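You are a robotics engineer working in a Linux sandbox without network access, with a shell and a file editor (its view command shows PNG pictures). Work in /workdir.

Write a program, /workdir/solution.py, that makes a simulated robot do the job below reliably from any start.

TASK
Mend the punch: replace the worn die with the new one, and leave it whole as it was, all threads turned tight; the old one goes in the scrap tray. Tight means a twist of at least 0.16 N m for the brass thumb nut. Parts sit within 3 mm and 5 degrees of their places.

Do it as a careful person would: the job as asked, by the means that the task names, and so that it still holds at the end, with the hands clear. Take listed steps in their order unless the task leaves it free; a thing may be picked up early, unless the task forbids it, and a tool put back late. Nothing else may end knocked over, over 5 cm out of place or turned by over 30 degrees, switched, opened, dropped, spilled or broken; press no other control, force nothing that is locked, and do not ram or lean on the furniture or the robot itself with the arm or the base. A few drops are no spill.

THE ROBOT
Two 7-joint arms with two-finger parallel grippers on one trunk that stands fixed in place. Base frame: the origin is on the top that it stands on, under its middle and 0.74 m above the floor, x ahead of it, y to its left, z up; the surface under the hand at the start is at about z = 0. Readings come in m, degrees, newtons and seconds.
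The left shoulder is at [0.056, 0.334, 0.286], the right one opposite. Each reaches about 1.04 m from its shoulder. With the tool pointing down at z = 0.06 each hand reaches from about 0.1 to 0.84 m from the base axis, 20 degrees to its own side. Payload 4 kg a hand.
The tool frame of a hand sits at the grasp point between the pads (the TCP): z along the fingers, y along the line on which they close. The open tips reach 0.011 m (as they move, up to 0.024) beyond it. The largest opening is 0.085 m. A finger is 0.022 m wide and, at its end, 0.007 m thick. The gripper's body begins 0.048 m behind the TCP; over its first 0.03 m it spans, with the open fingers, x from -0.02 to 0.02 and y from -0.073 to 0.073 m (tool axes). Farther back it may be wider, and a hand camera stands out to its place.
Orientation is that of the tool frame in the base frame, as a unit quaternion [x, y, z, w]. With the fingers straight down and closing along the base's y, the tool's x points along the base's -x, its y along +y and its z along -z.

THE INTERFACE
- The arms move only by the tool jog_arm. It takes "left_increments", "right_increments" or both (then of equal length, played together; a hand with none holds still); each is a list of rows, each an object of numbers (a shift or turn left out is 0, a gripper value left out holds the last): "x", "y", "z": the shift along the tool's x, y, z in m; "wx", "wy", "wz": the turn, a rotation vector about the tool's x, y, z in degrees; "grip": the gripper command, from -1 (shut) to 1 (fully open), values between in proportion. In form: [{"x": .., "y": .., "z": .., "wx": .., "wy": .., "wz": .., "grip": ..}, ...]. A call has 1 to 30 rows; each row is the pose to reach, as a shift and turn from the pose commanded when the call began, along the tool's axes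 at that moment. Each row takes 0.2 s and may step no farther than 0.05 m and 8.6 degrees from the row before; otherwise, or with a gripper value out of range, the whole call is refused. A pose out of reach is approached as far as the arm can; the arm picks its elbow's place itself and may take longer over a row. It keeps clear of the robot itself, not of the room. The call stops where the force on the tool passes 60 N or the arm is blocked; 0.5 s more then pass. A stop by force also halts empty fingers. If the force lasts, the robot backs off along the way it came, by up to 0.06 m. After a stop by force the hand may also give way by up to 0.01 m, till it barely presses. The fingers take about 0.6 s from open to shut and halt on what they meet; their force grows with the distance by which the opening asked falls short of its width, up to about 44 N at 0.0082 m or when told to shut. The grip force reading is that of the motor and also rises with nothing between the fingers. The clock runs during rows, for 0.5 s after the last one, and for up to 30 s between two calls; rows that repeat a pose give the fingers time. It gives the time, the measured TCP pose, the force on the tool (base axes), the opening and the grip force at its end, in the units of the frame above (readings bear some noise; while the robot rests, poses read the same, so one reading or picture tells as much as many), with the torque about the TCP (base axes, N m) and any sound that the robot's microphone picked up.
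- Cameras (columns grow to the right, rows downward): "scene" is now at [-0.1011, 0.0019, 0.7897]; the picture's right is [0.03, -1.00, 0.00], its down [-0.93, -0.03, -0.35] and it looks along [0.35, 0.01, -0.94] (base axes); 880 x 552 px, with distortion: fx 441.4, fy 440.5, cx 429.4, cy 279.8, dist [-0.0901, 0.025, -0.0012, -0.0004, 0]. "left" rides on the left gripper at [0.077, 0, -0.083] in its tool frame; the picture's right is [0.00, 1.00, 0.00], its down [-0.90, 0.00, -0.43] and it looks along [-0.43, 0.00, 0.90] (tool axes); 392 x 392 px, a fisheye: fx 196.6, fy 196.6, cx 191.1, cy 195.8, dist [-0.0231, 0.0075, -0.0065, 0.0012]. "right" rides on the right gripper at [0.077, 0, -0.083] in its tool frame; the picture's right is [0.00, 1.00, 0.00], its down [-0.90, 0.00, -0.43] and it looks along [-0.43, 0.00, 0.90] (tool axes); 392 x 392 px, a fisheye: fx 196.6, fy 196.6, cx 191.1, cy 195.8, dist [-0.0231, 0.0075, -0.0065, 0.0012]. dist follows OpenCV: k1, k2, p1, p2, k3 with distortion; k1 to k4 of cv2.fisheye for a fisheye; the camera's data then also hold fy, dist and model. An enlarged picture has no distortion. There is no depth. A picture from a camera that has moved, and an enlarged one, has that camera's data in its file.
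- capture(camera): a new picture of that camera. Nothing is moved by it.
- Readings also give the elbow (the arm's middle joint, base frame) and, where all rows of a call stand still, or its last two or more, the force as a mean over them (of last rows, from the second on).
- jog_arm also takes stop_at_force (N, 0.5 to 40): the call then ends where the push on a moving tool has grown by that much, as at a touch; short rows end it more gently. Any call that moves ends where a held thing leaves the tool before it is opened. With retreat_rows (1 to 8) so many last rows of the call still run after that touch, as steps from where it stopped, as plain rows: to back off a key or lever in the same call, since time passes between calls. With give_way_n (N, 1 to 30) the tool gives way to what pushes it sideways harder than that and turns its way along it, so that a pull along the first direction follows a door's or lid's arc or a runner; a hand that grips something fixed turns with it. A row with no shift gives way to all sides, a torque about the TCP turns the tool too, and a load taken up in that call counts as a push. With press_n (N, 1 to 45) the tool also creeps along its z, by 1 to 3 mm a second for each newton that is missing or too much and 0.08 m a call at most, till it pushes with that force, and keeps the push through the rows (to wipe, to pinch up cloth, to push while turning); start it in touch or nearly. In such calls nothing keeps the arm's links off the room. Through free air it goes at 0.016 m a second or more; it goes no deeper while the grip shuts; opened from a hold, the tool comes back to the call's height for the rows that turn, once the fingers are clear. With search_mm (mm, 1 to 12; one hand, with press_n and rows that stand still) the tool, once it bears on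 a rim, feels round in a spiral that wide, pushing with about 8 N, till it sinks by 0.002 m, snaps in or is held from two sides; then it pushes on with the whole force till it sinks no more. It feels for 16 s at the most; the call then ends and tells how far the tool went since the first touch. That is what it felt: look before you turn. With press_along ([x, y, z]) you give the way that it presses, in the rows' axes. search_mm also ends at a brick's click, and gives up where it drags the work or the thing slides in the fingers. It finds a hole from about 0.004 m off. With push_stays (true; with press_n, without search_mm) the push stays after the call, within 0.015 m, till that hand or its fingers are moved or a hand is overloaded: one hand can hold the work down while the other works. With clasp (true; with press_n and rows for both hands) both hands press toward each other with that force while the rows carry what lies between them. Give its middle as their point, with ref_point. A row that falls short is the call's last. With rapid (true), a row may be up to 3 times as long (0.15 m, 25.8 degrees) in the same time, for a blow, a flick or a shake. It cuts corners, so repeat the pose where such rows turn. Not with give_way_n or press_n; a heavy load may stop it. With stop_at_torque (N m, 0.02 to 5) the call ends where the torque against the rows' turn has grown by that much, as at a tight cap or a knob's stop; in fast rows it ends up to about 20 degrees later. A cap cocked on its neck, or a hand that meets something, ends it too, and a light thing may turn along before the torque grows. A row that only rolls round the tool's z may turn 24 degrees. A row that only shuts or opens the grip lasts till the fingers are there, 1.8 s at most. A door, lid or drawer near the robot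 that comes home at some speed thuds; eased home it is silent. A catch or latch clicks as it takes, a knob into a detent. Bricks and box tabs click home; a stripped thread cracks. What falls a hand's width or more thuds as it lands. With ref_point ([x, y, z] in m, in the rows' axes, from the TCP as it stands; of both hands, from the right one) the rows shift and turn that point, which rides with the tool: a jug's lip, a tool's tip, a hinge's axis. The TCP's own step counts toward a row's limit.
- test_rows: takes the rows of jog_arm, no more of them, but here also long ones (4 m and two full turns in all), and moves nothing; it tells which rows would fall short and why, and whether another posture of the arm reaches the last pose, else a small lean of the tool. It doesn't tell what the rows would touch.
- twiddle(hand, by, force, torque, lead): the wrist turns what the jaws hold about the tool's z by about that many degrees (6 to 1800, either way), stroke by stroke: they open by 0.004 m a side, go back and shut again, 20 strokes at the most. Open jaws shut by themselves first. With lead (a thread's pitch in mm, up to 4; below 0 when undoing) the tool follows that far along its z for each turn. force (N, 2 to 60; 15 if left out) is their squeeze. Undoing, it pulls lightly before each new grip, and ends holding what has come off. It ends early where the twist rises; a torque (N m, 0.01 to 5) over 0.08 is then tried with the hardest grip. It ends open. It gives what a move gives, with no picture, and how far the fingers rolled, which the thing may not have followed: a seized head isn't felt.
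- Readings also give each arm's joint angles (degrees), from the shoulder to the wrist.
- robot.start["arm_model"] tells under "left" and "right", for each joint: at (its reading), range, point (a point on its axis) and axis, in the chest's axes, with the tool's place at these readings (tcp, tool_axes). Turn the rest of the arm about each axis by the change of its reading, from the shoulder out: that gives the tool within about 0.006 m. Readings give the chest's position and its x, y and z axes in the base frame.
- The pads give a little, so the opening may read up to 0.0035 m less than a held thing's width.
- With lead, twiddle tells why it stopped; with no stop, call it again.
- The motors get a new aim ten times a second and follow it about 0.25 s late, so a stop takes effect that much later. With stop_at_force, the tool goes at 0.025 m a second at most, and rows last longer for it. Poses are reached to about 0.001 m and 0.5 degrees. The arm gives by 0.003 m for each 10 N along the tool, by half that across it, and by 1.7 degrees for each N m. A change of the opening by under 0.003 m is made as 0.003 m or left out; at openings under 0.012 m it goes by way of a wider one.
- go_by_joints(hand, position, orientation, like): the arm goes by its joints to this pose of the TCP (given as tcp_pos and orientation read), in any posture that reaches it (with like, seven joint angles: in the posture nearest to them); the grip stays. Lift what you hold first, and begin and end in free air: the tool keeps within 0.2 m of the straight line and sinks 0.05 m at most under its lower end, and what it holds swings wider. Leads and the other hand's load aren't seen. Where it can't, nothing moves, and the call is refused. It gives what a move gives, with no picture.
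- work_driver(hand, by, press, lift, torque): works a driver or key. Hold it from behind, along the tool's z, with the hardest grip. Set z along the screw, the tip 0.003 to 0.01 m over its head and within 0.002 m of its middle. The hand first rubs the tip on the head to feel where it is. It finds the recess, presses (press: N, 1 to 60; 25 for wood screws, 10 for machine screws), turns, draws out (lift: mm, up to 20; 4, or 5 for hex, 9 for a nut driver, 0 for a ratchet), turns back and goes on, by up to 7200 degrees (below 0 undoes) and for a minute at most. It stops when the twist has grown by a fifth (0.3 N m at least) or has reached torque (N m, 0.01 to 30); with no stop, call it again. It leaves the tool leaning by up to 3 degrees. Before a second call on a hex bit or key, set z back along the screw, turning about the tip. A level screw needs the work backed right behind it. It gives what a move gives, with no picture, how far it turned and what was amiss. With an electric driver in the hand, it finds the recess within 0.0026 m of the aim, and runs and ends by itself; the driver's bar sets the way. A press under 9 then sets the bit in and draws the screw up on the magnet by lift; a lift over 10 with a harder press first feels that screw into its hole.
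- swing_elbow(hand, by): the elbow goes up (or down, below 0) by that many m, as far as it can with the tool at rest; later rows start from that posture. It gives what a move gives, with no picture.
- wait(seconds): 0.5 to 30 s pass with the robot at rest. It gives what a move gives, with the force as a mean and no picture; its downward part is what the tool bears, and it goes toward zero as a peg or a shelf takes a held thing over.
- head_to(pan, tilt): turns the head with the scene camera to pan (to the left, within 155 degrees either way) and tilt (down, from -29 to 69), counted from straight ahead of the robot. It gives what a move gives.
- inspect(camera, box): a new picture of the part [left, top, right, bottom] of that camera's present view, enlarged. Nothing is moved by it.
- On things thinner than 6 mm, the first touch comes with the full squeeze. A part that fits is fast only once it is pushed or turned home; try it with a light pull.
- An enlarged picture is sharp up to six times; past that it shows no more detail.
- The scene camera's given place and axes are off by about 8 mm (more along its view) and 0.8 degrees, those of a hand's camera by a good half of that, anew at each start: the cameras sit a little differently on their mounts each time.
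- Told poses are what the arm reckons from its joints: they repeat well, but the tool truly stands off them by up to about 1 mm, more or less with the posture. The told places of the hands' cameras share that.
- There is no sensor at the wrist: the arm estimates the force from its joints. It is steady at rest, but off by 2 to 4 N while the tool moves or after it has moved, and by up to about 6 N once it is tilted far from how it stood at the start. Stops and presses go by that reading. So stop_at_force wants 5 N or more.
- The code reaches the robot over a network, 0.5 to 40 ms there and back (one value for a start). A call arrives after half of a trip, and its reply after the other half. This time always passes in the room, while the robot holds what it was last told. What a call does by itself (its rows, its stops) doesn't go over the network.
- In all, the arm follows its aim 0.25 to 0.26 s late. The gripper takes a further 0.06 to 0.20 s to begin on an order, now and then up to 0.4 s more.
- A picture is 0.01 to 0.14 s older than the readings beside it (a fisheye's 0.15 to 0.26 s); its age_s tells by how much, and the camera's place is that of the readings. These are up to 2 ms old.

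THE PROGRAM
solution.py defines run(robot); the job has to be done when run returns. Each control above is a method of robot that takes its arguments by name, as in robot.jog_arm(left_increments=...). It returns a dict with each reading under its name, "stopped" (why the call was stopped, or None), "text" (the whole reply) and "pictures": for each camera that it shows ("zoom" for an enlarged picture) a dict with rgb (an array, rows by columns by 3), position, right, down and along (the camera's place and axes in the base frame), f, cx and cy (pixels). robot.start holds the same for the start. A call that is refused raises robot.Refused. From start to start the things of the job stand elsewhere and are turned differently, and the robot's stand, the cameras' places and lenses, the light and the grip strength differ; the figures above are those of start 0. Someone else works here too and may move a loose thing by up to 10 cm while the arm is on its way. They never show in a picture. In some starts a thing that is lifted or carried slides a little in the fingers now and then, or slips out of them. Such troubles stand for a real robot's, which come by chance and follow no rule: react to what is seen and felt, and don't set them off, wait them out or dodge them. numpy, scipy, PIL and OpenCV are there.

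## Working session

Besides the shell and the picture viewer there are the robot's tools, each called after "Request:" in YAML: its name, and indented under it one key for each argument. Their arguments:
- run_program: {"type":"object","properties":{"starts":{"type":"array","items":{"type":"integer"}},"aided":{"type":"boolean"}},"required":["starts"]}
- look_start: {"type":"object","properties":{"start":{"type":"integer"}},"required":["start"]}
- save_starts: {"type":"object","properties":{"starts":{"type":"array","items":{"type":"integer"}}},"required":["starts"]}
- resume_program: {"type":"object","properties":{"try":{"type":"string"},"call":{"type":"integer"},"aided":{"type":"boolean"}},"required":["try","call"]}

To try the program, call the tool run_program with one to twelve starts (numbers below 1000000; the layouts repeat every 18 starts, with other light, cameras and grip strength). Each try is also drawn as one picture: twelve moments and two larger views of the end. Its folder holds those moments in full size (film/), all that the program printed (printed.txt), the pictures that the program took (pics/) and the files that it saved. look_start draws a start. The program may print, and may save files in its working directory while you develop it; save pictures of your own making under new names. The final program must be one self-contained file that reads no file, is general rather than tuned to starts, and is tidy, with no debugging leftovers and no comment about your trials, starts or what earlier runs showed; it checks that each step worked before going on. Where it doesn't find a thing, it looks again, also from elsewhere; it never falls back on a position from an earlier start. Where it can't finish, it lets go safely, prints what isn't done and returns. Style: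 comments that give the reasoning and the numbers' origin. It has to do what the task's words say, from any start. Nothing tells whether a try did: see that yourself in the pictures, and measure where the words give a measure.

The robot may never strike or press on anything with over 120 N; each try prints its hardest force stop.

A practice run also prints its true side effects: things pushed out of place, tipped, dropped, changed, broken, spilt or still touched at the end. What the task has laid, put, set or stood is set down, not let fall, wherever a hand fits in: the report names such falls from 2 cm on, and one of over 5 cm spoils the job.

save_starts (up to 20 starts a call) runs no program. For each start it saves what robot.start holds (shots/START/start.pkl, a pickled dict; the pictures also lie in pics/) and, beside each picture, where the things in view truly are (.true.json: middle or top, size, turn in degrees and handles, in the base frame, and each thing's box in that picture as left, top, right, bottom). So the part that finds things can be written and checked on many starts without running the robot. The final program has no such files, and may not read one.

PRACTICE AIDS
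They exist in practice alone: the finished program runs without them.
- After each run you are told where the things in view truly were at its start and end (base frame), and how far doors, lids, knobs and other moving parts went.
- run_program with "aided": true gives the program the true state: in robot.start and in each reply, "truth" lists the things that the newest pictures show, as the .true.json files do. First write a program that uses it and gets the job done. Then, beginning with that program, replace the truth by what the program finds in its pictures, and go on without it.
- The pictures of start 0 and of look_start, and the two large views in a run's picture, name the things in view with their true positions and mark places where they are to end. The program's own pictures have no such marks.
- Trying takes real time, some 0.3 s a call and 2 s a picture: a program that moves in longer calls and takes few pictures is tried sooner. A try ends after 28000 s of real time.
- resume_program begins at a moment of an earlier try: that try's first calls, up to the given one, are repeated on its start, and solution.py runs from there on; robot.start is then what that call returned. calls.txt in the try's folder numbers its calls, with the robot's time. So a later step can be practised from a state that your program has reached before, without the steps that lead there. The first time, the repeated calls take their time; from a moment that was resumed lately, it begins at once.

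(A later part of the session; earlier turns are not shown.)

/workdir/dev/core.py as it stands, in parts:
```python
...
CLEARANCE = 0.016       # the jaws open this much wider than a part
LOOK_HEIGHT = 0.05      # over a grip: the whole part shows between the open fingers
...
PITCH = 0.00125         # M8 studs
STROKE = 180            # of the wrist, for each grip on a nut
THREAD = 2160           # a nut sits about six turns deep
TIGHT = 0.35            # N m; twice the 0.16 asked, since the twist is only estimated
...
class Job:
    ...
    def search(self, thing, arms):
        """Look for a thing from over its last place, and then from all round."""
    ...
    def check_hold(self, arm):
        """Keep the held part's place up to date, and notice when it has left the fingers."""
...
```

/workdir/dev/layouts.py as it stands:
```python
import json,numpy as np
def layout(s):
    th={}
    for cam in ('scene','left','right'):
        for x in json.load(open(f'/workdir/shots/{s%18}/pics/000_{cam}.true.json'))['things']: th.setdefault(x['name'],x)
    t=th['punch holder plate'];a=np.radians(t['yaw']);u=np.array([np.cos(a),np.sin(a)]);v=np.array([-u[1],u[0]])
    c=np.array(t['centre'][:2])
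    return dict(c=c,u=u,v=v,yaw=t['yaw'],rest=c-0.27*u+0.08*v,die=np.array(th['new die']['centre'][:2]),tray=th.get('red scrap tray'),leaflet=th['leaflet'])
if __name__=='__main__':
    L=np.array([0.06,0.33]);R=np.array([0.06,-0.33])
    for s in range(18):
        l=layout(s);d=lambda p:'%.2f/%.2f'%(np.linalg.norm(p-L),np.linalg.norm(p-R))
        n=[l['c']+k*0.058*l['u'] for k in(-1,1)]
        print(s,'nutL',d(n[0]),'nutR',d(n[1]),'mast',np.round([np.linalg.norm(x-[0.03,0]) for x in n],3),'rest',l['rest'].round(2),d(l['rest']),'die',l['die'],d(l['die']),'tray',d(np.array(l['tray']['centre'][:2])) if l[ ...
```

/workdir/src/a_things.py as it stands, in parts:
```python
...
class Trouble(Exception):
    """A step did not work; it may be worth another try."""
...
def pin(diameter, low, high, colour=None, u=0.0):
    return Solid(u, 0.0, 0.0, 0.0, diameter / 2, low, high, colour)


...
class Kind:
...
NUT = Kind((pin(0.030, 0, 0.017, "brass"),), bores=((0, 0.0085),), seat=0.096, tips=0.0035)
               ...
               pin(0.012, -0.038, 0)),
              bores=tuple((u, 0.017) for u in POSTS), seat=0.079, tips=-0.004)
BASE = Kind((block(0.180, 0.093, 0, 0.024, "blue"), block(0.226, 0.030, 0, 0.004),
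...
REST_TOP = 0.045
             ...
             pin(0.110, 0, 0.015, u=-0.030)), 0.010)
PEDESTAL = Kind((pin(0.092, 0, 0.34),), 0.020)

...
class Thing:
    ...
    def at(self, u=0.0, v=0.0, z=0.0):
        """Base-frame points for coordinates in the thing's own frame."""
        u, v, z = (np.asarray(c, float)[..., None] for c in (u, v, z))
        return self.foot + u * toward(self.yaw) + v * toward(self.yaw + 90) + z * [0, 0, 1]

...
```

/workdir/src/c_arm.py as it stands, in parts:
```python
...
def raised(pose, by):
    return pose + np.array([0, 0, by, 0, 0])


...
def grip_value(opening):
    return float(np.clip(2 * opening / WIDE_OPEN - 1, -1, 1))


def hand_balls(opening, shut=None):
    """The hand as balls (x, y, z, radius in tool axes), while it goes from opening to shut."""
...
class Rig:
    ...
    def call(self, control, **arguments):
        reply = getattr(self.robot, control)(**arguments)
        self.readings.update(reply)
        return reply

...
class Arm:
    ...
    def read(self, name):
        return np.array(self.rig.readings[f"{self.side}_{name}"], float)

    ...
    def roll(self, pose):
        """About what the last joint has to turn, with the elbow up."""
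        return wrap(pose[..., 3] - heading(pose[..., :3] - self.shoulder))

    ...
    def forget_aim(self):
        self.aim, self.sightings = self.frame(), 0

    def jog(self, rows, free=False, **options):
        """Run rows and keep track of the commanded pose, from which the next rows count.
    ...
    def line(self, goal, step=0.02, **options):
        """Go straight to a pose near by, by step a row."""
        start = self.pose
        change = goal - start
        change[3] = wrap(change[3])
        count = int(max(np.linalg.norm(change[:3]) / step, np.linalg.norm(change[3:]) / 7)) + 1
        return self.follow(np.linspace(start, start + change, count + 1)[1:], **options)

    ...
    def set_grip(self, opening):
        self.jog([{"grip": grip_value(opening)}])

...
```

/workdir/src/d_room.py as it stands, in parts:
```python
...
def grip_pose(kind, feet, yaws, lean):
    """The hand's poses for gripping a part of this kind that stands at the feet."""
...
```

```bash
cd /workdir; cat src/e_job.py
```

```text
# ------------------------------------------------------------------------- the job

LEANS = (0, 10, -10, 17, -17, 24, -24, 30, -30)
CLEARANCE = 0.016       # the jaws open this much wider than a part
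LOOK_HEIGHT = 0.05      # over a grip: the whole part shows between the open fingers
TOUCH = 8               # N; the force reading is off by up to 4 N on the move

PITCH = 0.00125         # M8 studs
STROKE = 180            # of the wrist, for each grip on a nut
THREAD = 2160           # a nut sits about six turns deep
TIGHT = 0.35            # N m; twice the 0.16 asked, since the twist is only estimated

Grip = namedtuple("Grip", "arm lean side")
Leg = namedtuple("Leg", "grip pick put place last")     # one carry: poses, the place's row, and if it ends the move


def place_row(thing, cost=0.0):
    return np.array([[*thing.foot, thing.yaw, cost]])


class Job:
    def __init__(self, robot):
        self.rig = Rig(robot)
        self.room = Room(self.rig)
        self.main = None        # the arm that works on the punch
        self.base = self.rest = self.tray = None
        self.seats = {}         # each part as it belongs in the punch
        self.undone = {}        # for each nut on its stud, how far it has been turned off

    # --- getting about

    def travel(self, arm, goal):
        way = self.room.route(arm, arm.pose, goal, arm.opening, arm.hold)
        if way is None:
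            raise Trouble(f"no clear way for the {arm.side} hand")
        arm.parked = False
        arrived = arm.follow(way)
        self.check_hold(arm)
        arm.raise_elbow()
        if not arrived:
            raise Trouble(f"the {arm.side} hand was stopped on its way")

    def travel_to_best(self, arm, poses, costs):
        """Go to the cheapest of the poses that the hand can get to."""
        for index in np.argsort(costs)[:min(np.isfinite(costs).sum(), 40)]:
            way = self.room.route(arm, arm.pose, poses[index], arm.opening, arm.hold)
            if way is not None and arm.can_follow([way]):
                return self.travel(arm, poses[index])
        raise Trouble(f"the {arm.side} hand cannot get where it is needed")

    def park(self, arm):
        """Draw an arm in, over the leaflet's height, and swing it away from the other."""
        if not arm.parked:
            outward = np.arange(-60, 91, 15)
            bearings = outward * np.sign(arm.shoulder[1])
            poses = np.column_stack([(arm.shoulder + 0.3 * toward(bearings))[:, :2],
                                     np.full(len(bearings), 0.36), bearings, 0 * bearings])
            self.travel_to_best(arm, poses, self.room.cost(arm, poses, hand_balls(arm.opening)) - outward / 30)
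            arm.parked = True

    def make_room_for(self, arm):
        for other in self.rig.arms:
            if other is not arm:
                self.park(other)

    def go_and_see(self, arm, point, height, back, roll=None):
        """Bring the camera over a point: the TCP at that height, and back from the point by that much."""
        self.make_room_for(arm)
        yaws, leans = np.array(list(product(np.arange(0, 360, 10), (0, 15, 25)))).T
        poses = np.column_stack([(point - back * toward(yaws))[:, :2], np.full(len(yaws), height), yaws, leans])
        costs = self.room.cost(arm, poses, hand_balls(arm.opening), arm.hold and arm.hold.part) + leans / 5
        costs += np.abs(arm.roll(poses) - arm.roll(arm.pose)) / 200 if roll is None else np.abs(arm.roll(poses) - roll) / 15
        self.travel_to_best(arm, poses, costs)

    def overview(self, arm, point, height=0.22):
        """A wide picture from straight over a point, where the fingers hide little of it."""
        self.go_and_see(arm, point, height, 0.08)
        view = arm.look()
        if arm.grey is None:
            arm.grey = view.balance(self.room.grid.points()[::4, ::4][self.room.room_around[::4, ::4] > 0.02]).grey
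        return view

    # --- finding things

    def read_scene(self, first_view):
        """Find the punch, the leaflet and the bare bench, turning the head if need be."""
        for pan in (None, 0, -40, 40):
            view = first_view if pan is None else self.rig.scene_view(pan)
            # Of its two ways round, take the one with u to the robot's right and v away from it.
            score, punch = find_by_colour(view, Thing("punch", WHOLE_PUNCH, np.array([0.3, 0, 0]), -90), 0.6)
            if score > 0.3:
                score, leaflet = find_leaflet(view, punch)
                if score > 0.4:
                    self.room.note(leaflet)
                    self.room.chart([view], punch)
                    return view, self.room.note(punch)
        raise Trouble("the punch and its leaflet were not found")

    def calibrate(self, arm, marks):
        """Measure how the hand's camera sits, and where the marks (round parts) truly stand:
        only with both right do they stay put as the hand turns and rises over them."""
        middle = np.mean([mark.top for mark in marks], 0)
        layout = [mark.top - middle for mark in marks]
        sightings = []

        def tops(unknown):
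            return middle + (*unknown[6:8], 0) + Rotation.from_rotvec((0, 0, unknown[8])).apply(layout)

        def misfit(unknown):
            misses = []
            for view, index, ray in sightings:
                view.correct(unknown[:6])
                misses.append((view.cast(view.eye + view.axes @ ray, middle[2]) - tops(unknown)[index])[:2])
            # A sighting is good to 0.3 mm; a camera sits about 3 mm and 0.006 rad off on each axis.
            return np.r_[np.ravel(misses) / 0.0003, unknown / np.repeat((0.003, 0.006, 0.1), 3)]

        unknown = np.zeros(9)
        for over, back, roll in ((0.17, 0.06, -40), (0.055, 0.03, -120), (0.055, 0.03, 0), (0.055, 0.03, 120), (0.17, 0.03, 120)):
            self.go_and_see(arm, middle, middle[2] + over, back, roll)
            view = arm.look(np.vstack([surround(mark, 0.02) for mark in marks]))
            for index, mark in enumerate(marks):
                for score, seen in find_by_edges(view, mark, 0.012 if sightings else 0.035)[:1]:
                    if score > GOOD_FIT:
                        sightings.append((view, index, view.axes.T @ (seen.top - view.eye)))
            if not sightings:
                raise Lost(f"the {marks[0].name} is not where it seemed to be")
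            unknown = least_squares(misfit, unknown, loss="soft_l1", f_scale=2, x_scale=0.003).x
            arm.mount = unknown[:6]
            for mark, top in zip(marks, tops(unknown)):
                mark.foot = mark.foot + top - mark.top
        if len(sightings) < 4 * len(marks) or np.median(np.abs(misfit(unknown)[:-9])) > 2:
            arm.mount = None
            raise Trouble(f"the {arm.side} camera's pictures do not agree")

    def spot(self, view, thing, reach):
        """Look for a thing within reach of its place in one view, and move it there."""
        if thing.kind.bores:
            yaws = (0,) if thing.kind.round else np.arange(-90, 90, 4)
            others = [other for other in self.room.things if other is not thing and other.foot[2] < thing.top[2]]
            found = [seen for score, seen in find_by_edges(view, thing, reach, yaws) if score > GOOD_FIT
                     and (thing.foot[2] > 0.002 or all(other.beside(other.kind.body, seen.foot) > 0.005 for other in others))]
        else:
            found = [seen for score, seen in [find_by_colour(view, thing, reach)] if score > 0.25]
        if found:
            thing.take_place_of(found[0])
        return bool(found)

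    def search(self, thing, arms):
        """Look for a thing from over its last place, and then from all round."""
        middle = thing.foot
        points = [middle] + [middle + radius * toward(self.base.yaw + angle)
                             for radius in (0.15, 0.3) for angle in (0, 180, -60, -120, 60, 120)]
        for point, arm in product(points, arms):
            try:
                view = self.overview(arm, point)
            except Lost:
                raise
            except Trouble:
                continue
            thing.foot = point
            if self.spot(view, thing, 0.25):
                return
        thing.foot = middle
        raise Trouble(f"the {thing.name} was not found")

    def survey(self):
        """Find everything, choose the arm, and return the stack's parts and the new die."""
        rig, room = self.rig, self.room
        _, punch = self.read_scene(rig.view(rig.robot.start["pictures"]["scene"]).balance())
        for arm in rig.arms:
            self.park(arm)
        scene, punch = self.read_scene(rig.scene_view(heading(punch.foot + (0.25, 0, 0))))
        self.rest, self.tray, die = (Thing(name, kind, punch.foot, punch.yaw) for name, kind in
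                                     (("rest", REST), ("scrap tray", TRAY), ("new die", NEW_DIE)))
        # An arm works best about 0.5 m from its shoulder; the punch is often too near the other.
        work = [punch.at(u) for u in POSTS] + [self.rest.foot for seen in [self.spot(scene, self.rest, 0.35)] if seen]
        self.main = min(rig.arms, key=lambda arm: np.abs(apart(np.array(work), arm.shoulder) - 0.52).max())

        seen_at = punch.foot
        self.spot(self.overview(self.main, punch.foot, 0.28), punch, 0.04)
        nuts = [Thing("nut", NUT, punch.at(u, 0, NUT.seat)) for u in POSTS]
        self.calibrate(self.main, nuts)
        self.base = room.note(Thing("punch", BASE, (nuts[0].foot + nuts[1].foot) * (0.5, 0.5, 0),
                                    heading(nuts[1].foot - nuts[0].foot)))
        stack = [room.note(Thing(name, kind, self.base.at(u, 0, kind.seat), self.base.yaw)) for name, kind, u in STACK]
        self.seats = {part: replace(part) for part in stack}
        self.seats[die] = self.seats[stack[0]]
        self.undone = {part: 0 for part in stack if part.kind is NUT}

        # The punch's true place takes most of the error out of the head's picture.
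        scene.eye = scene.eye + self.base.foot - seen_at
        room.note(find_leaflet(scene, self.base)[1])
        room.chart([scene], self.base)
        for thing in (self.rest, self.tray, die):
            thing.foot = self.base.foot
            if not self.spot(scene, thing, 0.35 if thing is self.rest else 0.5):
                self.search(thing, [self.main])
            room.note(thing)
        # The rest is often half hidden from the head, and the holder will hide it from the hand.
        self.search(self.rest, [self.main])
        return stack, die

    # --- choosing how to carry a part

    def grip_options(self, grip, part, places):
        """For each place, the cost and the pose of the best way to hold the part there."""
        kind = part.kind
        yaws = places[:, 3:4] + (np.arange(0, 360, 15) if kind.round else grip.side)
        poses = grip_pose(kind, places[:, None, :3], yaws, grip.lean)
        costs = self.room.cost(grip.arm, poses, hand_balls(kind.width + CLEARANCE, kind.width), part, 0.11)
        if kind is NUT and places[0, 2] >= NUT.seat:    # on its stud, a whole stroke has to be free
            costs = np.mean([np.roll(costs, k, 1) for k in range(-STROKE // 30, STROKE // 30 + 1)], 0)
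        best = costs.argmin(1)
        extra = (grip.lean / 14) ** 2 + 6 * (grip.arm is not self.main)
        return costs.min(1) + places[:, 4] + extra, poses[np.arange(len(places)), best]

    def legs(self, part, goal):
        """Ways to carry the part to its goal, the best first; then, for where no one grip
        does at both ends, ways to a place on the bench from which another grip does."""
        grips = [Grip(*g) for g in product(self.rig.arms, LEANS, (0,) if part.kind.round else (0, 180))]
        # Only the main arm knows the punch well enough, and it works there upright;
        # the holder alone may need a lean, to reach as far as its rest.
        at_punch = [grip for grip in grips if grip.arm is self.main and (grip.lean == 0 or part.kind is HOLDER)]
        holders = [arm for arm in self.rig.arms if arm.hold]
        if holders:
            picks = [(0, holders[0].hold.grip, None)]
        else:
            picks = [(cost[0], grip, pose[0]) for grip in (at_punch if self.in_punch(part) else grips)
                     for cost, pose in [self.grip_options(grip, part, place_row(part))] if np.isfinite(cost[0])]
            picks.sort(key=lambda pick: pick[0])

        def best_legs(pairs, places, last, onward=0.0):
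            found = []
            for (cost, grip, pick), other in pairs if len(places) else ():
                costs, poses = self.grip_options(other, part, places)
                costs = costs + cost + onward + abs(grip.lean - other.lean) / 10
                found += [(costs[i], Leg(grip, pick, poses[i], places[i], last))
                          for i in np.argsort(costs)[[0, *range(2, min(len(costs), 30), 9)]] if np.isfinite(costs[i])]
            return [leg for _, leg in sorted(found, key=lambda item: item[0])[:10]]

        if goal is None:
            yield from best_legs([(pick, pick[1]) for pick in picks[:2]], self.room.bench_places(part), True)
            return
        places = self.places_at(goal, part)
        allowed = at_punch if goal is self.base else grips
        tipping = 24 if goal is self.tray else 0        # scrap may be set down on its edge, and settles
        yield from best_legs([(pick, other) for pick, other in product(picks[:8], allowed)
                              if other._replace(lean=pick[1].lean) == pick[1] and abs(other.lean - pick[1].lean) <= tipping],
                             places, True)
        spots = self.room.bench_places(part)
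        if part.kind is not HOLDER and len(spots):
            ends = sorted(((self.grip_options(grip, part, places)[0].min(), grip) for grip in allowed), key=lambda end: end[0])
            onward = np.min([cost + self.grip_options(grip, part, spots)[0] for cost, grip in ends[:3]], 0)
            yield from best_legs([(pick, pick[1]) for pick in picks[:4]], spots, False, onward)

    def places_at(self, goal, part):
        if goal is self.base:
            return place_row(self.seats[part])
        if goal is self.rest:       # it is 12 mm deeper than the holder is wide
            return np.array([(*goal.at(0, v, REST_TOP), goal.yaw + turn, 100 * abs(v))
                             for v in (0, -0.007, 0.007) for turn in (0, 180)])
        return np.array([(*goal.at(u, v, TRAY.body.high), goal.yaw, 20 * np.hypot(u, v))
                         for u in np.linspace(-0.03, 0.03, 5) for v in (-0.012, 0, 0.012)])

    def in_punch(self, part):
        return apart(part.foot, self.seats[part].foot) < 0.006 and part.foot[2] > 0.01

    def choose_leg(self, part, goal):
        """The first way that the robot finds in reach from end to end."""
        for leg in self.legs(part, goal):
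            arm = leg.grip.arm
            if part in self.undone and leg.pick is not None:
                leg = leg._replace(pick=leg.pick - (0, 0, 0, STROKE / 2, 0))
            if part.kind is NUT and goal is self.base and leg.last:
                leg = leg._replace(put=leg.put + (0, 0, 0, STROKE / 2, 0))
            ways, start, hold = [], arm.pose, arm.hold
            if not hold:
                start, hold = raised(leg.pick, self.room.lift_to_clear(part, part.foot, part.yaw)), Hold(part, leg.pick, leg.grip)
                ways = [self.room.route(arm, arm.pose, raised(leg.pick, LOOK_HEIGHT), part.kind.width + CLEARANCE), [leg.pick]]
            over = raised(leg.put, self.room.lift_to_clear(part, leg.place[:3], leg.place[3]))
            ways += [self.room.route(arm, start, over, part.kind.width, hold), [leg.put]]
            if all(way is not None for way in ways):
                self.make_room_for(arm)
                if arm.can_follow(ways):
                    return leg
        raise Trouble(f"there is no way to carry the {part.name}")

    # --- carrying

    def check_hold(self, arm):
        """Keep the held part's place up to date, and notice when it has left the fingers."""
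        hold = arm.hold
        if hold and abs(arm.opening - hold.part.kind.width) > 0.004:
            arm.hold = None
            raise Lost(f"the {hold.part.name} is not in the fingers")
        if hold:
            hold.part.foot, hold.part.yaw = hold.foot(arm.told_pose), arm.told_pose[3] + hold.yaw

    def locate(self, arm, part, reach=0.025):
        """Measure a part's place closely, from where the hand is."""
        view = arm.look(surround(part, reach))
        found = find_by_edges(view, part, reach, (0,) if part.kind.round else np.arange(-8, 9, 2))
        if not found or found[0][0] < GOOD_FIT:
            raise Lost(f"the {part.name} is not where it was")
        part.take_place_of(found[0][1])

    def take(self, part, leg):
        arm, pick = leg.grip.arm, leg.pick.copy()
        opening = part.kind.width + CLEARANCE
        planned = replace(part)
        if arm.mount is None:
            self.overview(arm, part.foot)
            self.calibrate(arm, [part])
        arm.set_grip(opening)
        self.travel(arm, raised(pick, LOOK_HEIGHT))
        self.locate(arm, part)
        pick[:3] += part.foot - planned.foot
        pick[3] += part.yaw - planned.yaw
        if self.room.hand_gaps(pick, hand_balls(opening, part.kind.width), part).min() < -0.002:
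            raise Trouble(f"the {part.name} needs another grip")
        arm.line(raised(pick, part.kind.body.high - part.kind.tips + 0.008))
        if not arm.line(pick, 0.005, stop_at_force=TOUCH + 2):
            arm.line(raised(arm.pose, LOOK_HEIGHT))
            raise Lost(f"the fingers met something at the {part.name}")
        arm.hold = Hold(part, arm.told_pose, leg.grip)
        arm.hold.centre()
        arm.set_grip(0)
        self.check_hold(arm)
        if part in self.undone:
            self.unscrew(arm, part)
        lifted = arm.line(raised(arm.pose, self.room.lift_to_clear(part, part.foot, part.yaw)), 0.008)
        self.check_hold(arm)
        if not lifted:
            raise Trouble(f"the {part.name} does not come away")
        self.undone.pop(part, None)

    def measure_hold(self, arm):
        """Parts slide in the fingers, so see how this one sits now."""
        hold = arm.hold
        view = arm.look(surround(hold.part, 0.012))
        self.check_hold(arm)
        score, seen = find_in_hand(view, hold.part)
        if score > GOOD_FIT:
            hold.part.take_place_of(seen)
            arm.hold = Hold(hold.part, arm.told_pose, hold.grip)

    def lower(self, arm, goal):
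        """Let the held part down till it bears; returns how far over the goal the hand stopped."""
        # The arm gives by 0.3 mm for each N, so aim below the goal to feel the touch.
        arm.line(raised(goal, -0.008), 0.004, free=False, stop_at_force=TOUCH)
        self.check_hold(arm)
        return arm.told_pose[2] - goal[2]

    def let_go(self, arm):
        part, arm.hold = arm.hold.part, None
        arm.set_grip(part.kind.width + CLEARANCE)
        arm.line(raised(arm.pose, LOOK_HEIGHT))

    def set_down(self, part, leg, goal):
        """Stand the held part on the bench, on the rest or in the tray."""
        arm = leg.grip.arm
        over = raised(leg.put, self.room.lift_to_clear(part, leg.place[:3], leg.place[3]))
        if goal is self.tray:       # it is loose, so see that it is still there
            self.travel(arm, raised(leg.put, 0.12))
            before = replace(goal)
            if not self.spot(arm.look(), goal, 0.15):
                self.search(goal, [arm])
            if apart(goal.foot, before.foot) > 0.008 or abs(wrap(goal.yaw - before.yaw, 180)) > 10:
                raise Trouble("the tray has been moved")
        self.travel(arm, over)
        # A part that has slid, or is tipped, touches up to 14 mm early; any other thing is higher.
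        if self.lower(arm, leg.put) > 0.014 and self.lower(arm, leg.put) > 0.014:
            self.room.block_off(leg.place[:3])
            arm.line(over)
            raise Trouble(f"something is in the way of the {part.name}")
        self.let_go(arm)
        part.foot = np.r_[part.foot[:2], leg.place[2]]

    def fit(self, part, leg):
        """Put the held part into the punch, and make sure that it is home."""
        arm, seat = leg.grip.arm, self.seats[part]
        rise = THREAD / 360 * PITCH if part.kind is NUT else 0.0     # a nut stops at the thread's start
        lift = self.room.lift_to_clear(part, seat.foot, seat.yaw)
        self.travel(arm, raised(leg.put, lift))
        for attempt in range(4):
            self.measure_hold(arm)
            goal = leg.put.copy()
            if not part.kind.round:
                goal[3] = seat.yaw - arm.hold.yaw
            goal[:3] += seat.foot - arm.hold.foot(goal)
            arm.line(raised(goal, lift - 0.008))
            proud = self.lower(arm, raised(goal, rise))
            if proud > 0.003 and attempt > 0:       # on a rim once more: feel for the hole
                arm.jog([{"z": 0.0}] * 2, press_n=10, search_mm=4)
                arm.forget_aim()
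                self.check_hold(arm)
                proud = arm.told_pose[2] - goal[2] - rise
            if proud <= 0.003:
                break
            arm.line(np.r_[arm.pose[:2], goal[2] + lift, goal[3:]], 0.008)
        else:
            raise Trouble(f"the {part.name} does not go home")
        if part.kind is NUT:
            self.screw_on(arm, part)
        else:
            self.let_go(arm)
        part.take_place_of(seat)

    def move(self, part, goal=None):
        """Carry a part into the punch, onto the rest, into the tray or (no goal) onto the bench."""
        problem = None
        for _ in range(10):
            try:
                if isinstance(problem, Lost):
                    self.find_again(part)
                problem = None
                leg = self.choose_leg(part, goal)
                if not leg.grip.arm.hold:
                    self.take(part, leg)
                if leg.last and goal is self.base:
                    self.fit(part, leg)
                else:
                    self.set_down(part, leg, goal if leg.last else None)
                self.locate(leg.grip.arm, part)
                if leg.last:
                    return
            except Trouble as trouble:
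                print(f"{trouble}; trying again")
                problem = trouble
        raise Trouble(f"the {part.name} could not be moved")

    def find_again(self, part):
        arm = next((arm for arm in self.rig.arms if not arm.parked), self.main)
        arm.set_grip(part.kind.width + CLEARANCE)
        arm.line(raised(arm.pose, LOOK_HEIGHT))
        if self.spot(arm.look(), part, 0.03):
            return
        self.undone.pop(part, None)
        part.foot = part.foot * (1, 1, 0)
        self.search(part, [arm])

    # --- threads

    def stroke(self, arm, turn, regrip=True, step=15, push=0.0, **options):
        """Turn the nut (below 0: off), following its thread; first go back for a new grip.
        Steps of 15 degrees are as fast as the wrist rolls without throwing the elbow about."""
        rows, back = [], -turn if regrip else 0
        if regrip:
            rows += [{"grip": grip_value(NUT.width + 0.008)}]
            rows += [{"wz": float(angle)} for angle in np.linspace(0, back, STROKE // 15 + 1)[1:]]
            arm.jog(rows + [{"wz": back, "grip": -1}])
        shares = np.linspace(0, 1, STROKE // step + 1)[1:]
        done = arm.jog([{"wz": turn * t, "z": turn * t / 360 * PITCH + push} for t in shares], **options)
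        self.check_hold(arm)
        return done

    def unscrew(self, arm, nut):
        """Turn the gripped nut till a light pull brings it away."""
        regrip = False
        while self.undone[nut] < 2 * THREAD:
            if self.undone[nut] >= THREAD - STROKE:
                # Held by the thread, 6 mm stretch the arm by 20 N.
                before = arm.read("force")[2]
                arm.jog([{"z": -0.003}] + [{"z": -0.006}] * 3)
                self.check_hold(arm)
                if before - arm.read("force")[2] < 9:
                    return
                arm.jog([{"z": 0.003}, {"z": 0.006}])
            self.stroke(arm, -STROKE, regrip)
            self.undone[nut] += STROKE
            regrip = True
        raise Trouble(f"the {nut.name} does not come off")

    def screw_on(self, arm, nut):
        """Run the nut, which rests on its stud, down and turn it tight."""
        start = arm.pose
        home = grip_pose(NUT, self.seats[nut].foot, start[3] - STROKE / 2, 0)
        self.undone[nut] = THREAD
        for count in range(THREAD // STROKE + 4):
            # The first stroke presses by 1.5 mm (5 N), so that the thread takes.
            if not self.stroke(arm, STROKE, count > 0, push=0.0015 * (count == 0), stop_at_torque=0.4):
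                break
            self.undone[nut] = max(self.undone[nut] - STROKE, 0)
        # A fast stop lets the nut spring back, so the last turn is a slow one.
        arm.hold = None
        arm.set_grip(NUT.width + 0.008)
        arm.line(home)
        reply = self.rig.call("twiddle", hand=arm.side, by=360, lead=PITCH * 1000, torque=TIGHT)
        arm.forget_aim()
        arm.set_grip(NUT.width + CLEARANCE)
        arm.line(raised(arm.pose, LOOK_HEIGHT))
        if not reply["stopped"]:
            raise Trouble(f"the {nut.name} does not get tight")

    # --- all of it

    def run(self):
        stack, new_die = self.survey()
        for part in reversed(stack[1:]):
            self.move(part, self.rest if part.kind is HOLDER else None)
        self.move(stack[0], self.tray)
        for part in [new_die] + stack[1:]:
            self.move(part, self.base)
        self.park(self.main)


def run(robot):
    Job(robot).run()
```

```bash
cd /workdir; cat dev/mock.py dev/probe.py dev/build.sh dev/last.sh dev/log.sh dev/mont.py; ls runs; ls runs/014_start7 runs/014_start7/pics
```

```text
"""kinematic stand-in for logic tests"""
import sys,pickle,time,io,contextlib
sys.path.insert(0,'/workdir/dev')
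import core
from core import *
from layouts import layout
np.set_printoptions(precision=3,suppress=True,linewidth=200)
COL=dict(brass=(230,190,100),red=(190,50,45),steel=(235,235,240),amber=(170,120,50),dark=(50,50,55),blue=(70,90,115),wood=(200,160,120))
class Mock:
    class Refused(Exception): pass
    def __init__(s,n):
        s.start=st=pickle.load(open(f'/workdir/shots/{n}/start.pkl','rb')); l=layout(n); s.t=0; s.pics=0; s.calls=0
        s.f={h:(np.array(st[h+'_tcp_pos']),Rotation.from_quat(st[h+'_orientation']).as_matrix()) for h in('left','right')}; s.f0=dict(s.f)
        s.w={'left':.085,'right':.085}; s.held={}; s.force=0
        s.base=Thing('base',BASE,np.r_[l['c'],0],l['yaw'])
        s.parts=[Thing(nm,k,s.base.at(u,0,k.seat),l['yaw']) for nm,k,u in STACK]+[Thing('new die',NEW_DIE,np.r_[l['die'],0])]
        tr=Thing('tray',TRAY,np.r_[l['tray']['centre'][:2],0],l['tray']['yaw']) if l['tray'] else Thing('tray',TRAY,s.base.at(.29,.06),l['yaw'])
        if n%18==13: tr=Thing('tray',TRAY,s.base.at(.15,.045),l['yaw']-42)
        s.tray=tr; s.rest=Thing('rest',REST,np.r_[l['rest'],0],l['yaw'])
        s.turn={p:0 for p in s.parts if p.kind is NUT}
    def reply(s,**k):
        r={'stopped':None,'text':'','time_s':s.t}; s.calls+=1
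        for h,(p,R) in s.f.items():
            sh=np.array([.06,.33 if h=='left' else -.33,.2858]); l=p-WRIST*R[:,2]-sh; d=np.linalg.norm(l); a=(UPPER_ARM**2-FOREARM**2+d*d)/2/d
            up=np.cross(np.cross(l,(0,0,1)),l); up/=np.linalg.norm(up)
            r.update({h+'_tcp_pos':p,h+'_orientation':Rotation.from_matrix(R).as_quat(),h+'_gripper_width':s.w[h],h+'_force':[0,0,s.force],h+'_elbow':sh+l*a/d+up*np.sqrt(max(UPPER_ARM**2-a*a,1e-6))})
        r.update(k); return r
    def support(s,p):
        if min(apart(p.foot,s.base.at(u)) for u in (0,*POSTS))<0.002: return p.kind.seat+(0.0075 if p.kind is NUT and p not in s.turn else 0)
        if apart(p.foot,s.rest.foot)<0.02: return REST_TOP
        if s.tray.beside(TRAY.body,p.foot)<-0.02: return .005
        return .024 if s.base.beside(BASE.body,p.foot)<0 else 0
    def jog_arm(s,**k):
        h='left' if 'left_increments' in k else 'right'; rows=k[h+'_increments']; p0,R0=s.f[h]; s.t+=.5; s.force=0
        assert 1<=len(rows)<=30
        last=np.zeros(6)
        for r in rows:
            v=np.array([r.get(c,0) for c in('x','y','z','wx','wy','wz')],float); d=v-last; last=v; s.t+=.2
            assert np.linalg.norm(d[:3])<=.05 and np.linalg.norm(d[3:])<=(24 if not d[3:5].any() else 8.6),d
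            p,R=s.f[h]=(p0+R0@v[:3],R0@Rotation.from_rotvec(v[3:],degrees=True).as_matrix()); pose=pose_of(p,R)
            if h in s.held:
                H=s.held[h]; q=H.part
                if q in s.turn:
                    s.turn[q]-=d[5]
                    if s.turn[q]<0: s.turn[q]=0; return s.reply(stopped='torque')
                    q.foot=np.r_[q.foot[:2],NUT.seat+s.turn[q]/360*PITCH]
                    if s.turn[q]>2150 and H.foot(pose)[2]>q.foot[2]+.002: del s.turn[q]
                    else: s.force=-(H.foot(pose)[2]-q.foot[2])/.0003
                else:
                    q.foot,q.yaw=H.foot(pose),pose[3]+H.yaw; under=s.support(q)-q.foot[2]
                    if under>0.0005:
                        q.foot[2]+=under; s.f[h]=(p+(0,0,under),R)
                        if q.kind is NUT and q.foot[2]>.09: s.turn[q]=2160
                        return s.reply(stopped='force')
            if 'grip' in r:
                s.w[h]=(r['grip']+1)/2*.085; s.t+=.6
                if r['grip']>-1: s.held.pop(h,None)
                else:
                    for q in s.parts:
                        if np.linalg.norm(q.at(z=(q.kind.body.high+q.kind.tips)/2)-p-.017*R[:,2])<.008: s.held[h]=Hold(q,pose,None); s.w[h]=q.kind.width
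        return s.reply()
    def test_rows(s,**k):
        assert len(list(k.values())[0])<=30
        return {'text':'every row is in reach'}
    def wait(s,seconds): s.t+=seconds; return s.reply()
    def head_to(s,**k): return s.reply()
    def swing_elbow(s,**k): return s.reply()
    def twiddle(s,**k): s.held.pop(k['hand'],None); s.t+=11; return s.reply(stopped='the twist at the wrist rose to the torque asked for')
    def inspect(s,camera,box): return s.capture(camera,box)
    def capture(s,camera,box=None):
        c=dict(s.start['pictures'][camera]); s.pics+=1
        if camera=='scene': return s.reply(pictures={'scene':c})
        (p,R),(p0,R0)=s.f[camera],s.f0[camera]; M=R@R0.T
        c['position']=p+M@(c['position']-p0)
        for a in('right','down','along'): c[a]=M@c[a]
        if box:
            lo,hi=np.tan((np.reshape(box,(2,2))-(c['cx'],c['cy']))/c['f']); f=392/(hi-lo).max()
            c.update(f=f,fy=f,model=None,cx=196-f*(lo+hi)[0]/2,cy=196-f*(lo+hi)[1]/2)
        v=View(c,()); im=np.full((392,392,3),170,np.uint8)
        def fill(P,col):
            if ((P-v.eye)@v.axes[:,2]).min()>0.01: cv2.fillConvexPoly(im,cv2.convexHull(np.rint(v.pixels(P)*16).astype(np.int32)),col,cv2.LINE_8,4)
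        dense=lambda P:np.linspace(P,np.roll(P,1,0),6).reshape(-1,3)
        for t,so in sorted(((t,so) for t in s.parts+[s.base,s.tray,s.rest] for so in t.kind.solids),key=lambda x:x[0].foot[2]+(x[1].high if x[1].colour else x[1].low)):
            col=np.array(COL.get(so.colour,(200,200,200)),float)
            fill(np.vstack([dense(t.outline(so,z)) for z in(so.low,so.high)]),tuple(col*.7)); fill(dense(t.outline(so,so.high)),tuple(col))
            if so is t.kind.body:
                for u,d in t.kind.bores: fill(t.outline(pin(d,0,0,u=u),so.high),(40,40,40))
        c['rgb']=im
        return s.reply(pictures={'zoom' if box else camera:c})
if __name__=='__main__':
    cl=Job.choose_leg
    def choose(self,part,goal):
        leg=cl(self,part,goal); b=self.base; o=leg.place[:3]-b.foot
        if goal is not b or not leg.last: print('  %s %s%d(%.2f,%.2f)%s'%(part.name.split()[-1][:3] if 'plate' not in part.name else part.name[:3],leg.grip.arm.side[0],leg.grip.lean,o@toward(b.yaw),o@toward(b.yaw+90),'' if leg.last else '*')+('' if abs(leg.put[4]-leg.grip.lean)<1 else '>%d'%leg.put[4]),end='')
        return leg
    Job.choose_leg=choose
    for n in map(int,sys.argv[1:]):
        m=Mock(n); t=time.time(); print(n,end='')
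        try: run(m)
        except Trouble as e: print('TROUBLE',e)
        print(' | sim %.0f calls %d pics %d cpu %.0f'%(m.t,m.calls,m.pics,time.time()-t),flush=True)


def run(robot):
    import sys
    sys.stdout=open('log.txt','w',buffering=1)
    np.set_printoptions(precision=3,suppress=True,linewidth=200)
    j=Job(robot); rig=j.rig
    _,punch=j.read_scene(rig.view(robot.start["pictures"]["scene"]).balance())
    for arm in rig.arms:
        j.park(arm); print(arm.side,arm.pose,arm.read('joint angles'),rig.readings['time_s'])
    rig.scene_view(0)
    L,R=rig.arms
    j.go_and_see(R,np.array([0.2,0.15,0]),0.22,0.0,0)
    def ok(p,away):
        w=np.linspace(R.pose,np.r_[p[:3]+away*0.1,R.pose[3]+wrap(p[3]-R.pose[3]),0],3)[1:]
        t=robot.test_rows(right_increments=R.rows(list(w)+[p]))['text']
        return 'fall short' not in t,t
    for name,c,away in (('ped -y',np.array([.06,.33,0]),toward(-90.)),('ped +x',np.array([.06,.33,0]),toward(-10.)),('mast +x',np.zeros(3),toward(0.)),('mast +y',np.array([0.04,0,0]),toward(80.))):
        for z in (0.03,0.12):
            out=[]
            for rel,nm in ((180,'cam'),(90,'side'),(270,'side2'),(0,'back')):
                yaw=heading(away)+rel
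                if abs(wrap(yaw-85))>160: continue
                lo,hi=0.05,0.25; why=''
                for _ in range(6):
                    d=(lo+hi)/2; g,t=ok(np.r_[c+away*d+(0,0,z),yaw,0],away)
                    if g: hi=d
                    else: lo=d; why=t
                out.append('%s %.3f'%(nm,hi))
            print(name,z,out,why[-150:])
#!/bin/bash
# build.sh [hooks]
cd /workdir; cat src/[a-z]_*.py > dev/core.py
if [ -n "$1" ]; then cat dev/core.py dev/$1.py > solution.py; else cp dev/core.py solution.py; fi
#!/bin/bash
cd /workdir; ls -d runs/* | sort -V | tail -${1:-1} | head -1
#!/bin/bash
sed -e "s/stop stopped in row \([0-9]*\) [^:]*: the torque grew[^[]*/TQSTOP row \1 /" -e "s/ J \[[^]]*\]//" -e "s/\"\(right\|left\) joints allow[^\"]*\"//" -e 's/ q \[[^]]*\]//' -e 's/stop stopped in row.*as far along as the tool got \[/STOP [/' -e 's/"stopped in row[^"]*"//' $1 | cut -c1-${2:-230}
#!/usr/bin/env python3
"""mont.py out cols scale files... : labelled montage"""
import sys,os
from PIL import Image,ImageDraw
out,cols,sc=sys.argv[1],int(sys.argv[2]),float(sys.argv[3])
fs=sys.argv[4:]
ims=[Image.open(f).convert('RGB') for f in fs]
ims=[i.resize((int(i.width*sc),int(i.height*sc)),Image.LANCZOS) for i in ims]
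rows=[ims[i:i+cols] for i in range(0,len(ims),cols)]
W=max(sum(i.width for i in r) for r in rows);H=sum(max(i.height for i in r) for r in rows)
m=Image.new('RGB',(W,H));d=ImageDraw.Draw(m);y=0;k=0
for r in rows:
    x=0
    for i in r:
        m.paste(i,(x,y));d.text((x+2,y+2),os.path.basename(fs[k])[:-4],fill=(255,0,255));x+=i.width;k+=1
    y+=max(i.height for i in r)
m.save(out)
002_start0
003_start0
004_start0
005_start0
006_start0
007_start0
007_start1
007_start15
007_start5
008_start0
009_start0
010_start0
011_start0
012_start11
012_start12
012_start8
012_start9
014_start7
runs/014_start7:
calls.txt
film
film.png
log.txt
pics
printed.txt
solution.py

runs/014_start7/pics:
000_left.json
000_left.png
000_right.json
000_right.png
000_scene.json
000_scene.png
011_scene.json
011_scene.png
```

View /workdir/start0/pics/000_scene.png

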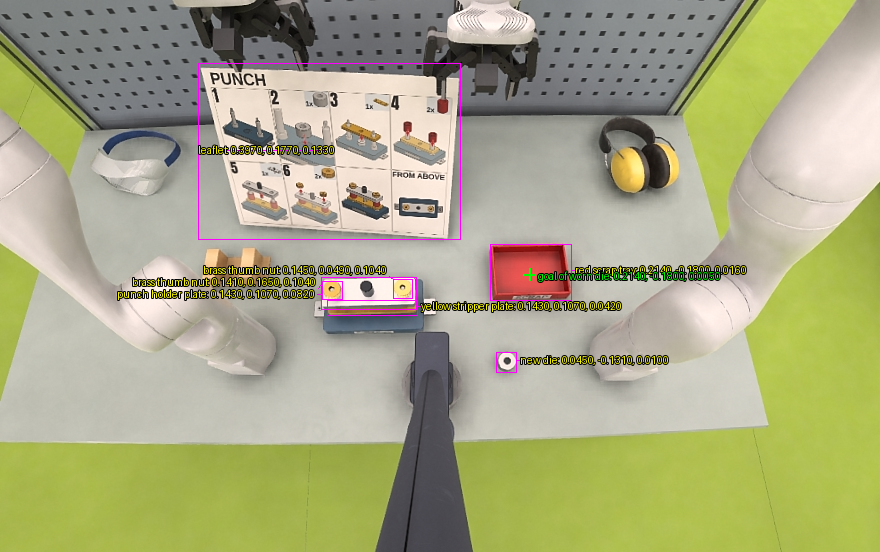

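```bash
cd /workdir; cat > dev/patch.py <<'EOF'
"""tiny helper: sub(file, old, new)"""
def sub(f,old,new):
    p='/workdir/src/'+f+'.py' if '/' not in f else '/workdir/'+f
    s=open(p).read()
    if s.count(old)!=1: print('!! %d matches in %s: %r'%(s.count(old),f,old[:90])); return
    open(p,'w').write(s.replace(old,new))
def between(f,a,b,new):
    p='/workdir/src/'+f+'.py' if '/' not in f else '/workdir/'+f
    s=open(p).read()
    if s.count(a)!=1: print('!! %d matches in %s: %r'%(s.count(a),f,a[:90])); return
    i=s.index(a); j=s.find(b,i+1) if b else len(s)
    if j<0: print('!! no end',b); return
    open(p,'w').write(s[:i]+new+s[j:])
EOF
cat > /tmp/p.py <<'EOF'
import sys; sys.path.insert(0,'/workdir/dev')
from patch import *
sub('a_things','PEDESTAL = Kind((pin(0.092, 0, 0.34),), 0.020)','PEDESTAL = Kind((pin(0.092, 0, 0.34),), 0.015)')
sub('a_things','seat=0.079, tips=-0.004)','seat=0.079, tips=0.0015)')
sub('e_job','''        if kind is NUT and places[0, 2] >= NUT.seat:    # on its stud, a whole stroke has to be free
            costs = np.mean([np.roll(costs, k, 1) for k in range(-STROKE // 30, STROKE // 30 + 1)], 0)
''','')
sub('e_job','''        poses = grip_pose(kind, places[:, None, :3], yaws, grip.lean)
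''','''        if kind is NUT and places[0, 2] >= NUT.seat:    # on its stud, at the start of a stroke
            yaws = self.sweeps[part][None, [0 if part in self.undone else -1]]
        poses = grip_pose(kind, places[:, None, :3], yaws, grip.lean)
''')
sub('e_job','''            if part in self.undone and leg.pick is not None:
                leg = leg._replace(pick=leg.pick - (0, 0, 0, STROKE / 2, 0))
            if part.kind is NUT and goal is self.base and leg.last:
                leg = leg._replace(put=leg.put + (0, 0, 0, STROKE / 2, 0))
''','')
sub('e_job','''        self.undone = {}        # for each nut on its stud, how far it has been turned off
''','''        self.undone = {}        # for each nut on its stud, how far it has been turned off
        self.sweeps = {}        # for each nut, the hand's yaws along a stroke that undoes it
''')
sub('e_job','''STROKE = 180            # of the wrist, for each grip on a nut
''','''ROLL_STEP = 15          # a row; a faster roll throws the elbow about
''')
sub('e_job','''        self.search(self.rest, [self.main])
''','''        self.search(self.rest, [self.main])
        self.sweeps = {nut: self.free_sweep(nut) for nut in self.undone}
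''')
sub('e_job','''            return np.array([(*goal.at(0, v, REST_TOP), goal.yaw + turn, 100 * abs(v))
                             for v in (0, -0.007, 0.007) for turn in (0, 180)])
''','''            return np.array([(*goal.at(0, v, REST_TOP), goal.yaw + turn + skew, 70 * abs(v) + abs(skew) / 40)
                             for v, turn, skew in product((0, -0.007, 0.007), (0, 180), range(-45, 46, 15))])
''')
between('e_job','    def stroke(self','    # --- all of it','''    def free_sweep(self, nut):
        """The yaws through which the hand can best turn on a nut: up to half a turn."""
        yaws = np.arange(0, 720, ROLL_STEP)
        costs = self.room.cost(self.main, grip_pose(NUT, nut.foot, yaws, 0), hand_balls(NUT.width + CLEARANCE, NUT.width), nut, 0.11)
        cost, first, count = min((costs[first:first + count].mean() - count / 2, first, count)
                                 for first in range(360 // ROLL_STEP) for count in range(5, 180 // ROLL_STEP + 2))
        if not np.isfinite(cost):
            raise Trouble(f"there is no room to turn the {nut.name}")
        return yaws[first:first + count]

    def stroke(self, arm, turn, regrip=True, push=0.0, **options):
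        """Turn the nut (below 0: off), following its thread; first go back for a new grip."""
        angles = np.linspace(0, turn, abs(turn) // ROLL_STEP + 1)[1:].tolist()
        if regrip:
            arm.jog([{"grip": grip_value(NUT.width + 0.008)}] + [{"wz": -angle} for angle in angles] + [{"wz": -turn, "grip": -1}])
        done = arm.jog([{"wz": angle, "z": angle / 360 * PITCH + push} for angle in angles], **options)
        self.check_hold(arm)
        return done

    def unscrew(self, arm, nut):
        """Turn the gripped nut till a light pull brings it away."""
        regrip, sweep = False, int(np.ptp(self.sweeps[nut]))
        while self.undone[nut] < 2 * THREAD:
            if self.undone[nut] >= THREAD - sweep:
                # Held by the thread, 6 mm stretch the arm by 20 N.
                before = arm.read("force")[2]
                arm.jog([{"z": -0.003}] + [{"z": -0.006}] * 3)
                self.check_hold(arm)
                if before - arm.read("force")[2] < 9:
                    return
                arm.jog([{"z": 0.003}, {"z": 0.006}])
            self.stroke(arm, -sweep, regrip)
            self.undone[nut] += sweep
            regrip = True
        raise Trouble(f"the {nut.name} does not come off")

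    def screw_on(self, arm, nut):
        """Run the nut, which rests on its stud, down and turn it tight."""
        sweep = int(np.ptp(self.sweeps[nut]))
        home = grip_pose(NUT, self.seats[nut].foot, self.sweeps[nut].mean(), 0)
        self.undone[nut] = THREAD
        for count in range((THREAD + 720) // sweep):
            # The first stroke presses by 1.5 mm (5 N), so that the thread takes.
            if not self.stroke(arm, sweep, count > 0, push=0.0015 * (count == 0), stop_at_torque=0.4):
                break
            self.undone[nut] = max(self.undone[nut] - sweep, 0)
        # A fast stop lets the nut spring back, so the last turn is a slow one.
        arm.hold = None
        arm.set_grip(NUT.width + 0.008)
        arm.line(home)
        reply = self.rig.call("twiddle", hand=arm.side, by=90, lead=PITCH * 1000, torque=TIGHT)
        arm.forget_aim()
        arm.set_grip(NUT.width + CLEARANCE)
        arm.line(raised(arm.pose, LOOK_HEIGHT))
        if not reply["stopped"]:
            raise Trouble(f"the {nut.name} does not get tight")

''')
EOF
python3 /tmp/p.py; dev/build.sh; export OMP_NUM_THREADS=1; (python3 dev/mock.py 4 5 7 > /tmp/m1.txt 2>&1 &  python3 dev/mock.py 10 14 15 > /tmp/m2.txt 2>&1; wait); cat /tmp/m1.txt /tmp/m2.txt | cut -c1-500 | uniq
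```

```text
4  nut r0(0.12,0.11)  nut r0(-0.07,-0.14)  hol r17(-0.27,0.09)  spr r0(0.18,0.18)  spr r0(-0.14,0.10)  str r0(0.25,0.26)  die r0(0.29,0.06)>-10 | sim 741 calls 358 pics 44 cpu 12
5  nut l0(0.11,0.13)  nut l0(-0.17,-0.07)  hol l0(-0.27,0.09)  spr l0(-0.11,0.12)  spr l0(-0.16,-0.17)  str l0(-0.31,0.26)  die l0(0.26,0.06)>24 | sim 751 calls 357 pics 44 cpu 13
7  nut r0(0.14,0.10)  nut r0(-0.09,0.12)  hol r10(-0.27,0.09)  spr r0(-0.09,-0.14)  spr r0(-0.15,0.17)  str r0(0.40,0.19)  die r0(0.29,0.05)>-10 | sim 754 calls 360 pics 44 cpu 14
10  nut r0(-0.06,-0.14)  nut r0(-0.15,-0.17)  hol r17(-0.27,0.09)  spr r0(0.15,0.07)  spr r0(-0.24,-0.17)  str r0(0.50,0.10)  die r0(0.29,0.07)the tray has been moved; trying again
  die r0(0.29,0.06) | sim 757 calls 365 pics 45 cpu 16
14  nut r0(-0.03,-0.14)  nut r0(-0.13,0.11)  hol r17(-0.27,0.09)  spr r0(-0.04,0.12)  spr r0(-0.11,-0.18)  str r0(0.41,0.19)  die r0(0.29,0.06) | sim 774 calls 373 pics 44 cpu 14
15  nut l0(-0.14,-0.11)  nut l0(-0.18,-0.02)  hol l0(-0.27,0.08)  spr l0(-0.14,-0.18)  spr l0(-0.30,0.20)  str l0(-0.40,0.24)  die l0(-0.14,0.09)*  die l0(-0.14,0.09)*  die l0(-0.14,0.09)*  die l0(-0.14,0.09)*  die l0(-0.14,0.09)*  die l0(-0.14,0.09)*  die l0(-0.14,0.09)*  die l0(-0.14,0.09)*  die l0(-0.14,0.09)*  die l0(-0.14,0.09)*TROUBLE the worn die could not be moved
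 | sim 513 calls 315 pics 43 cpu 22
```

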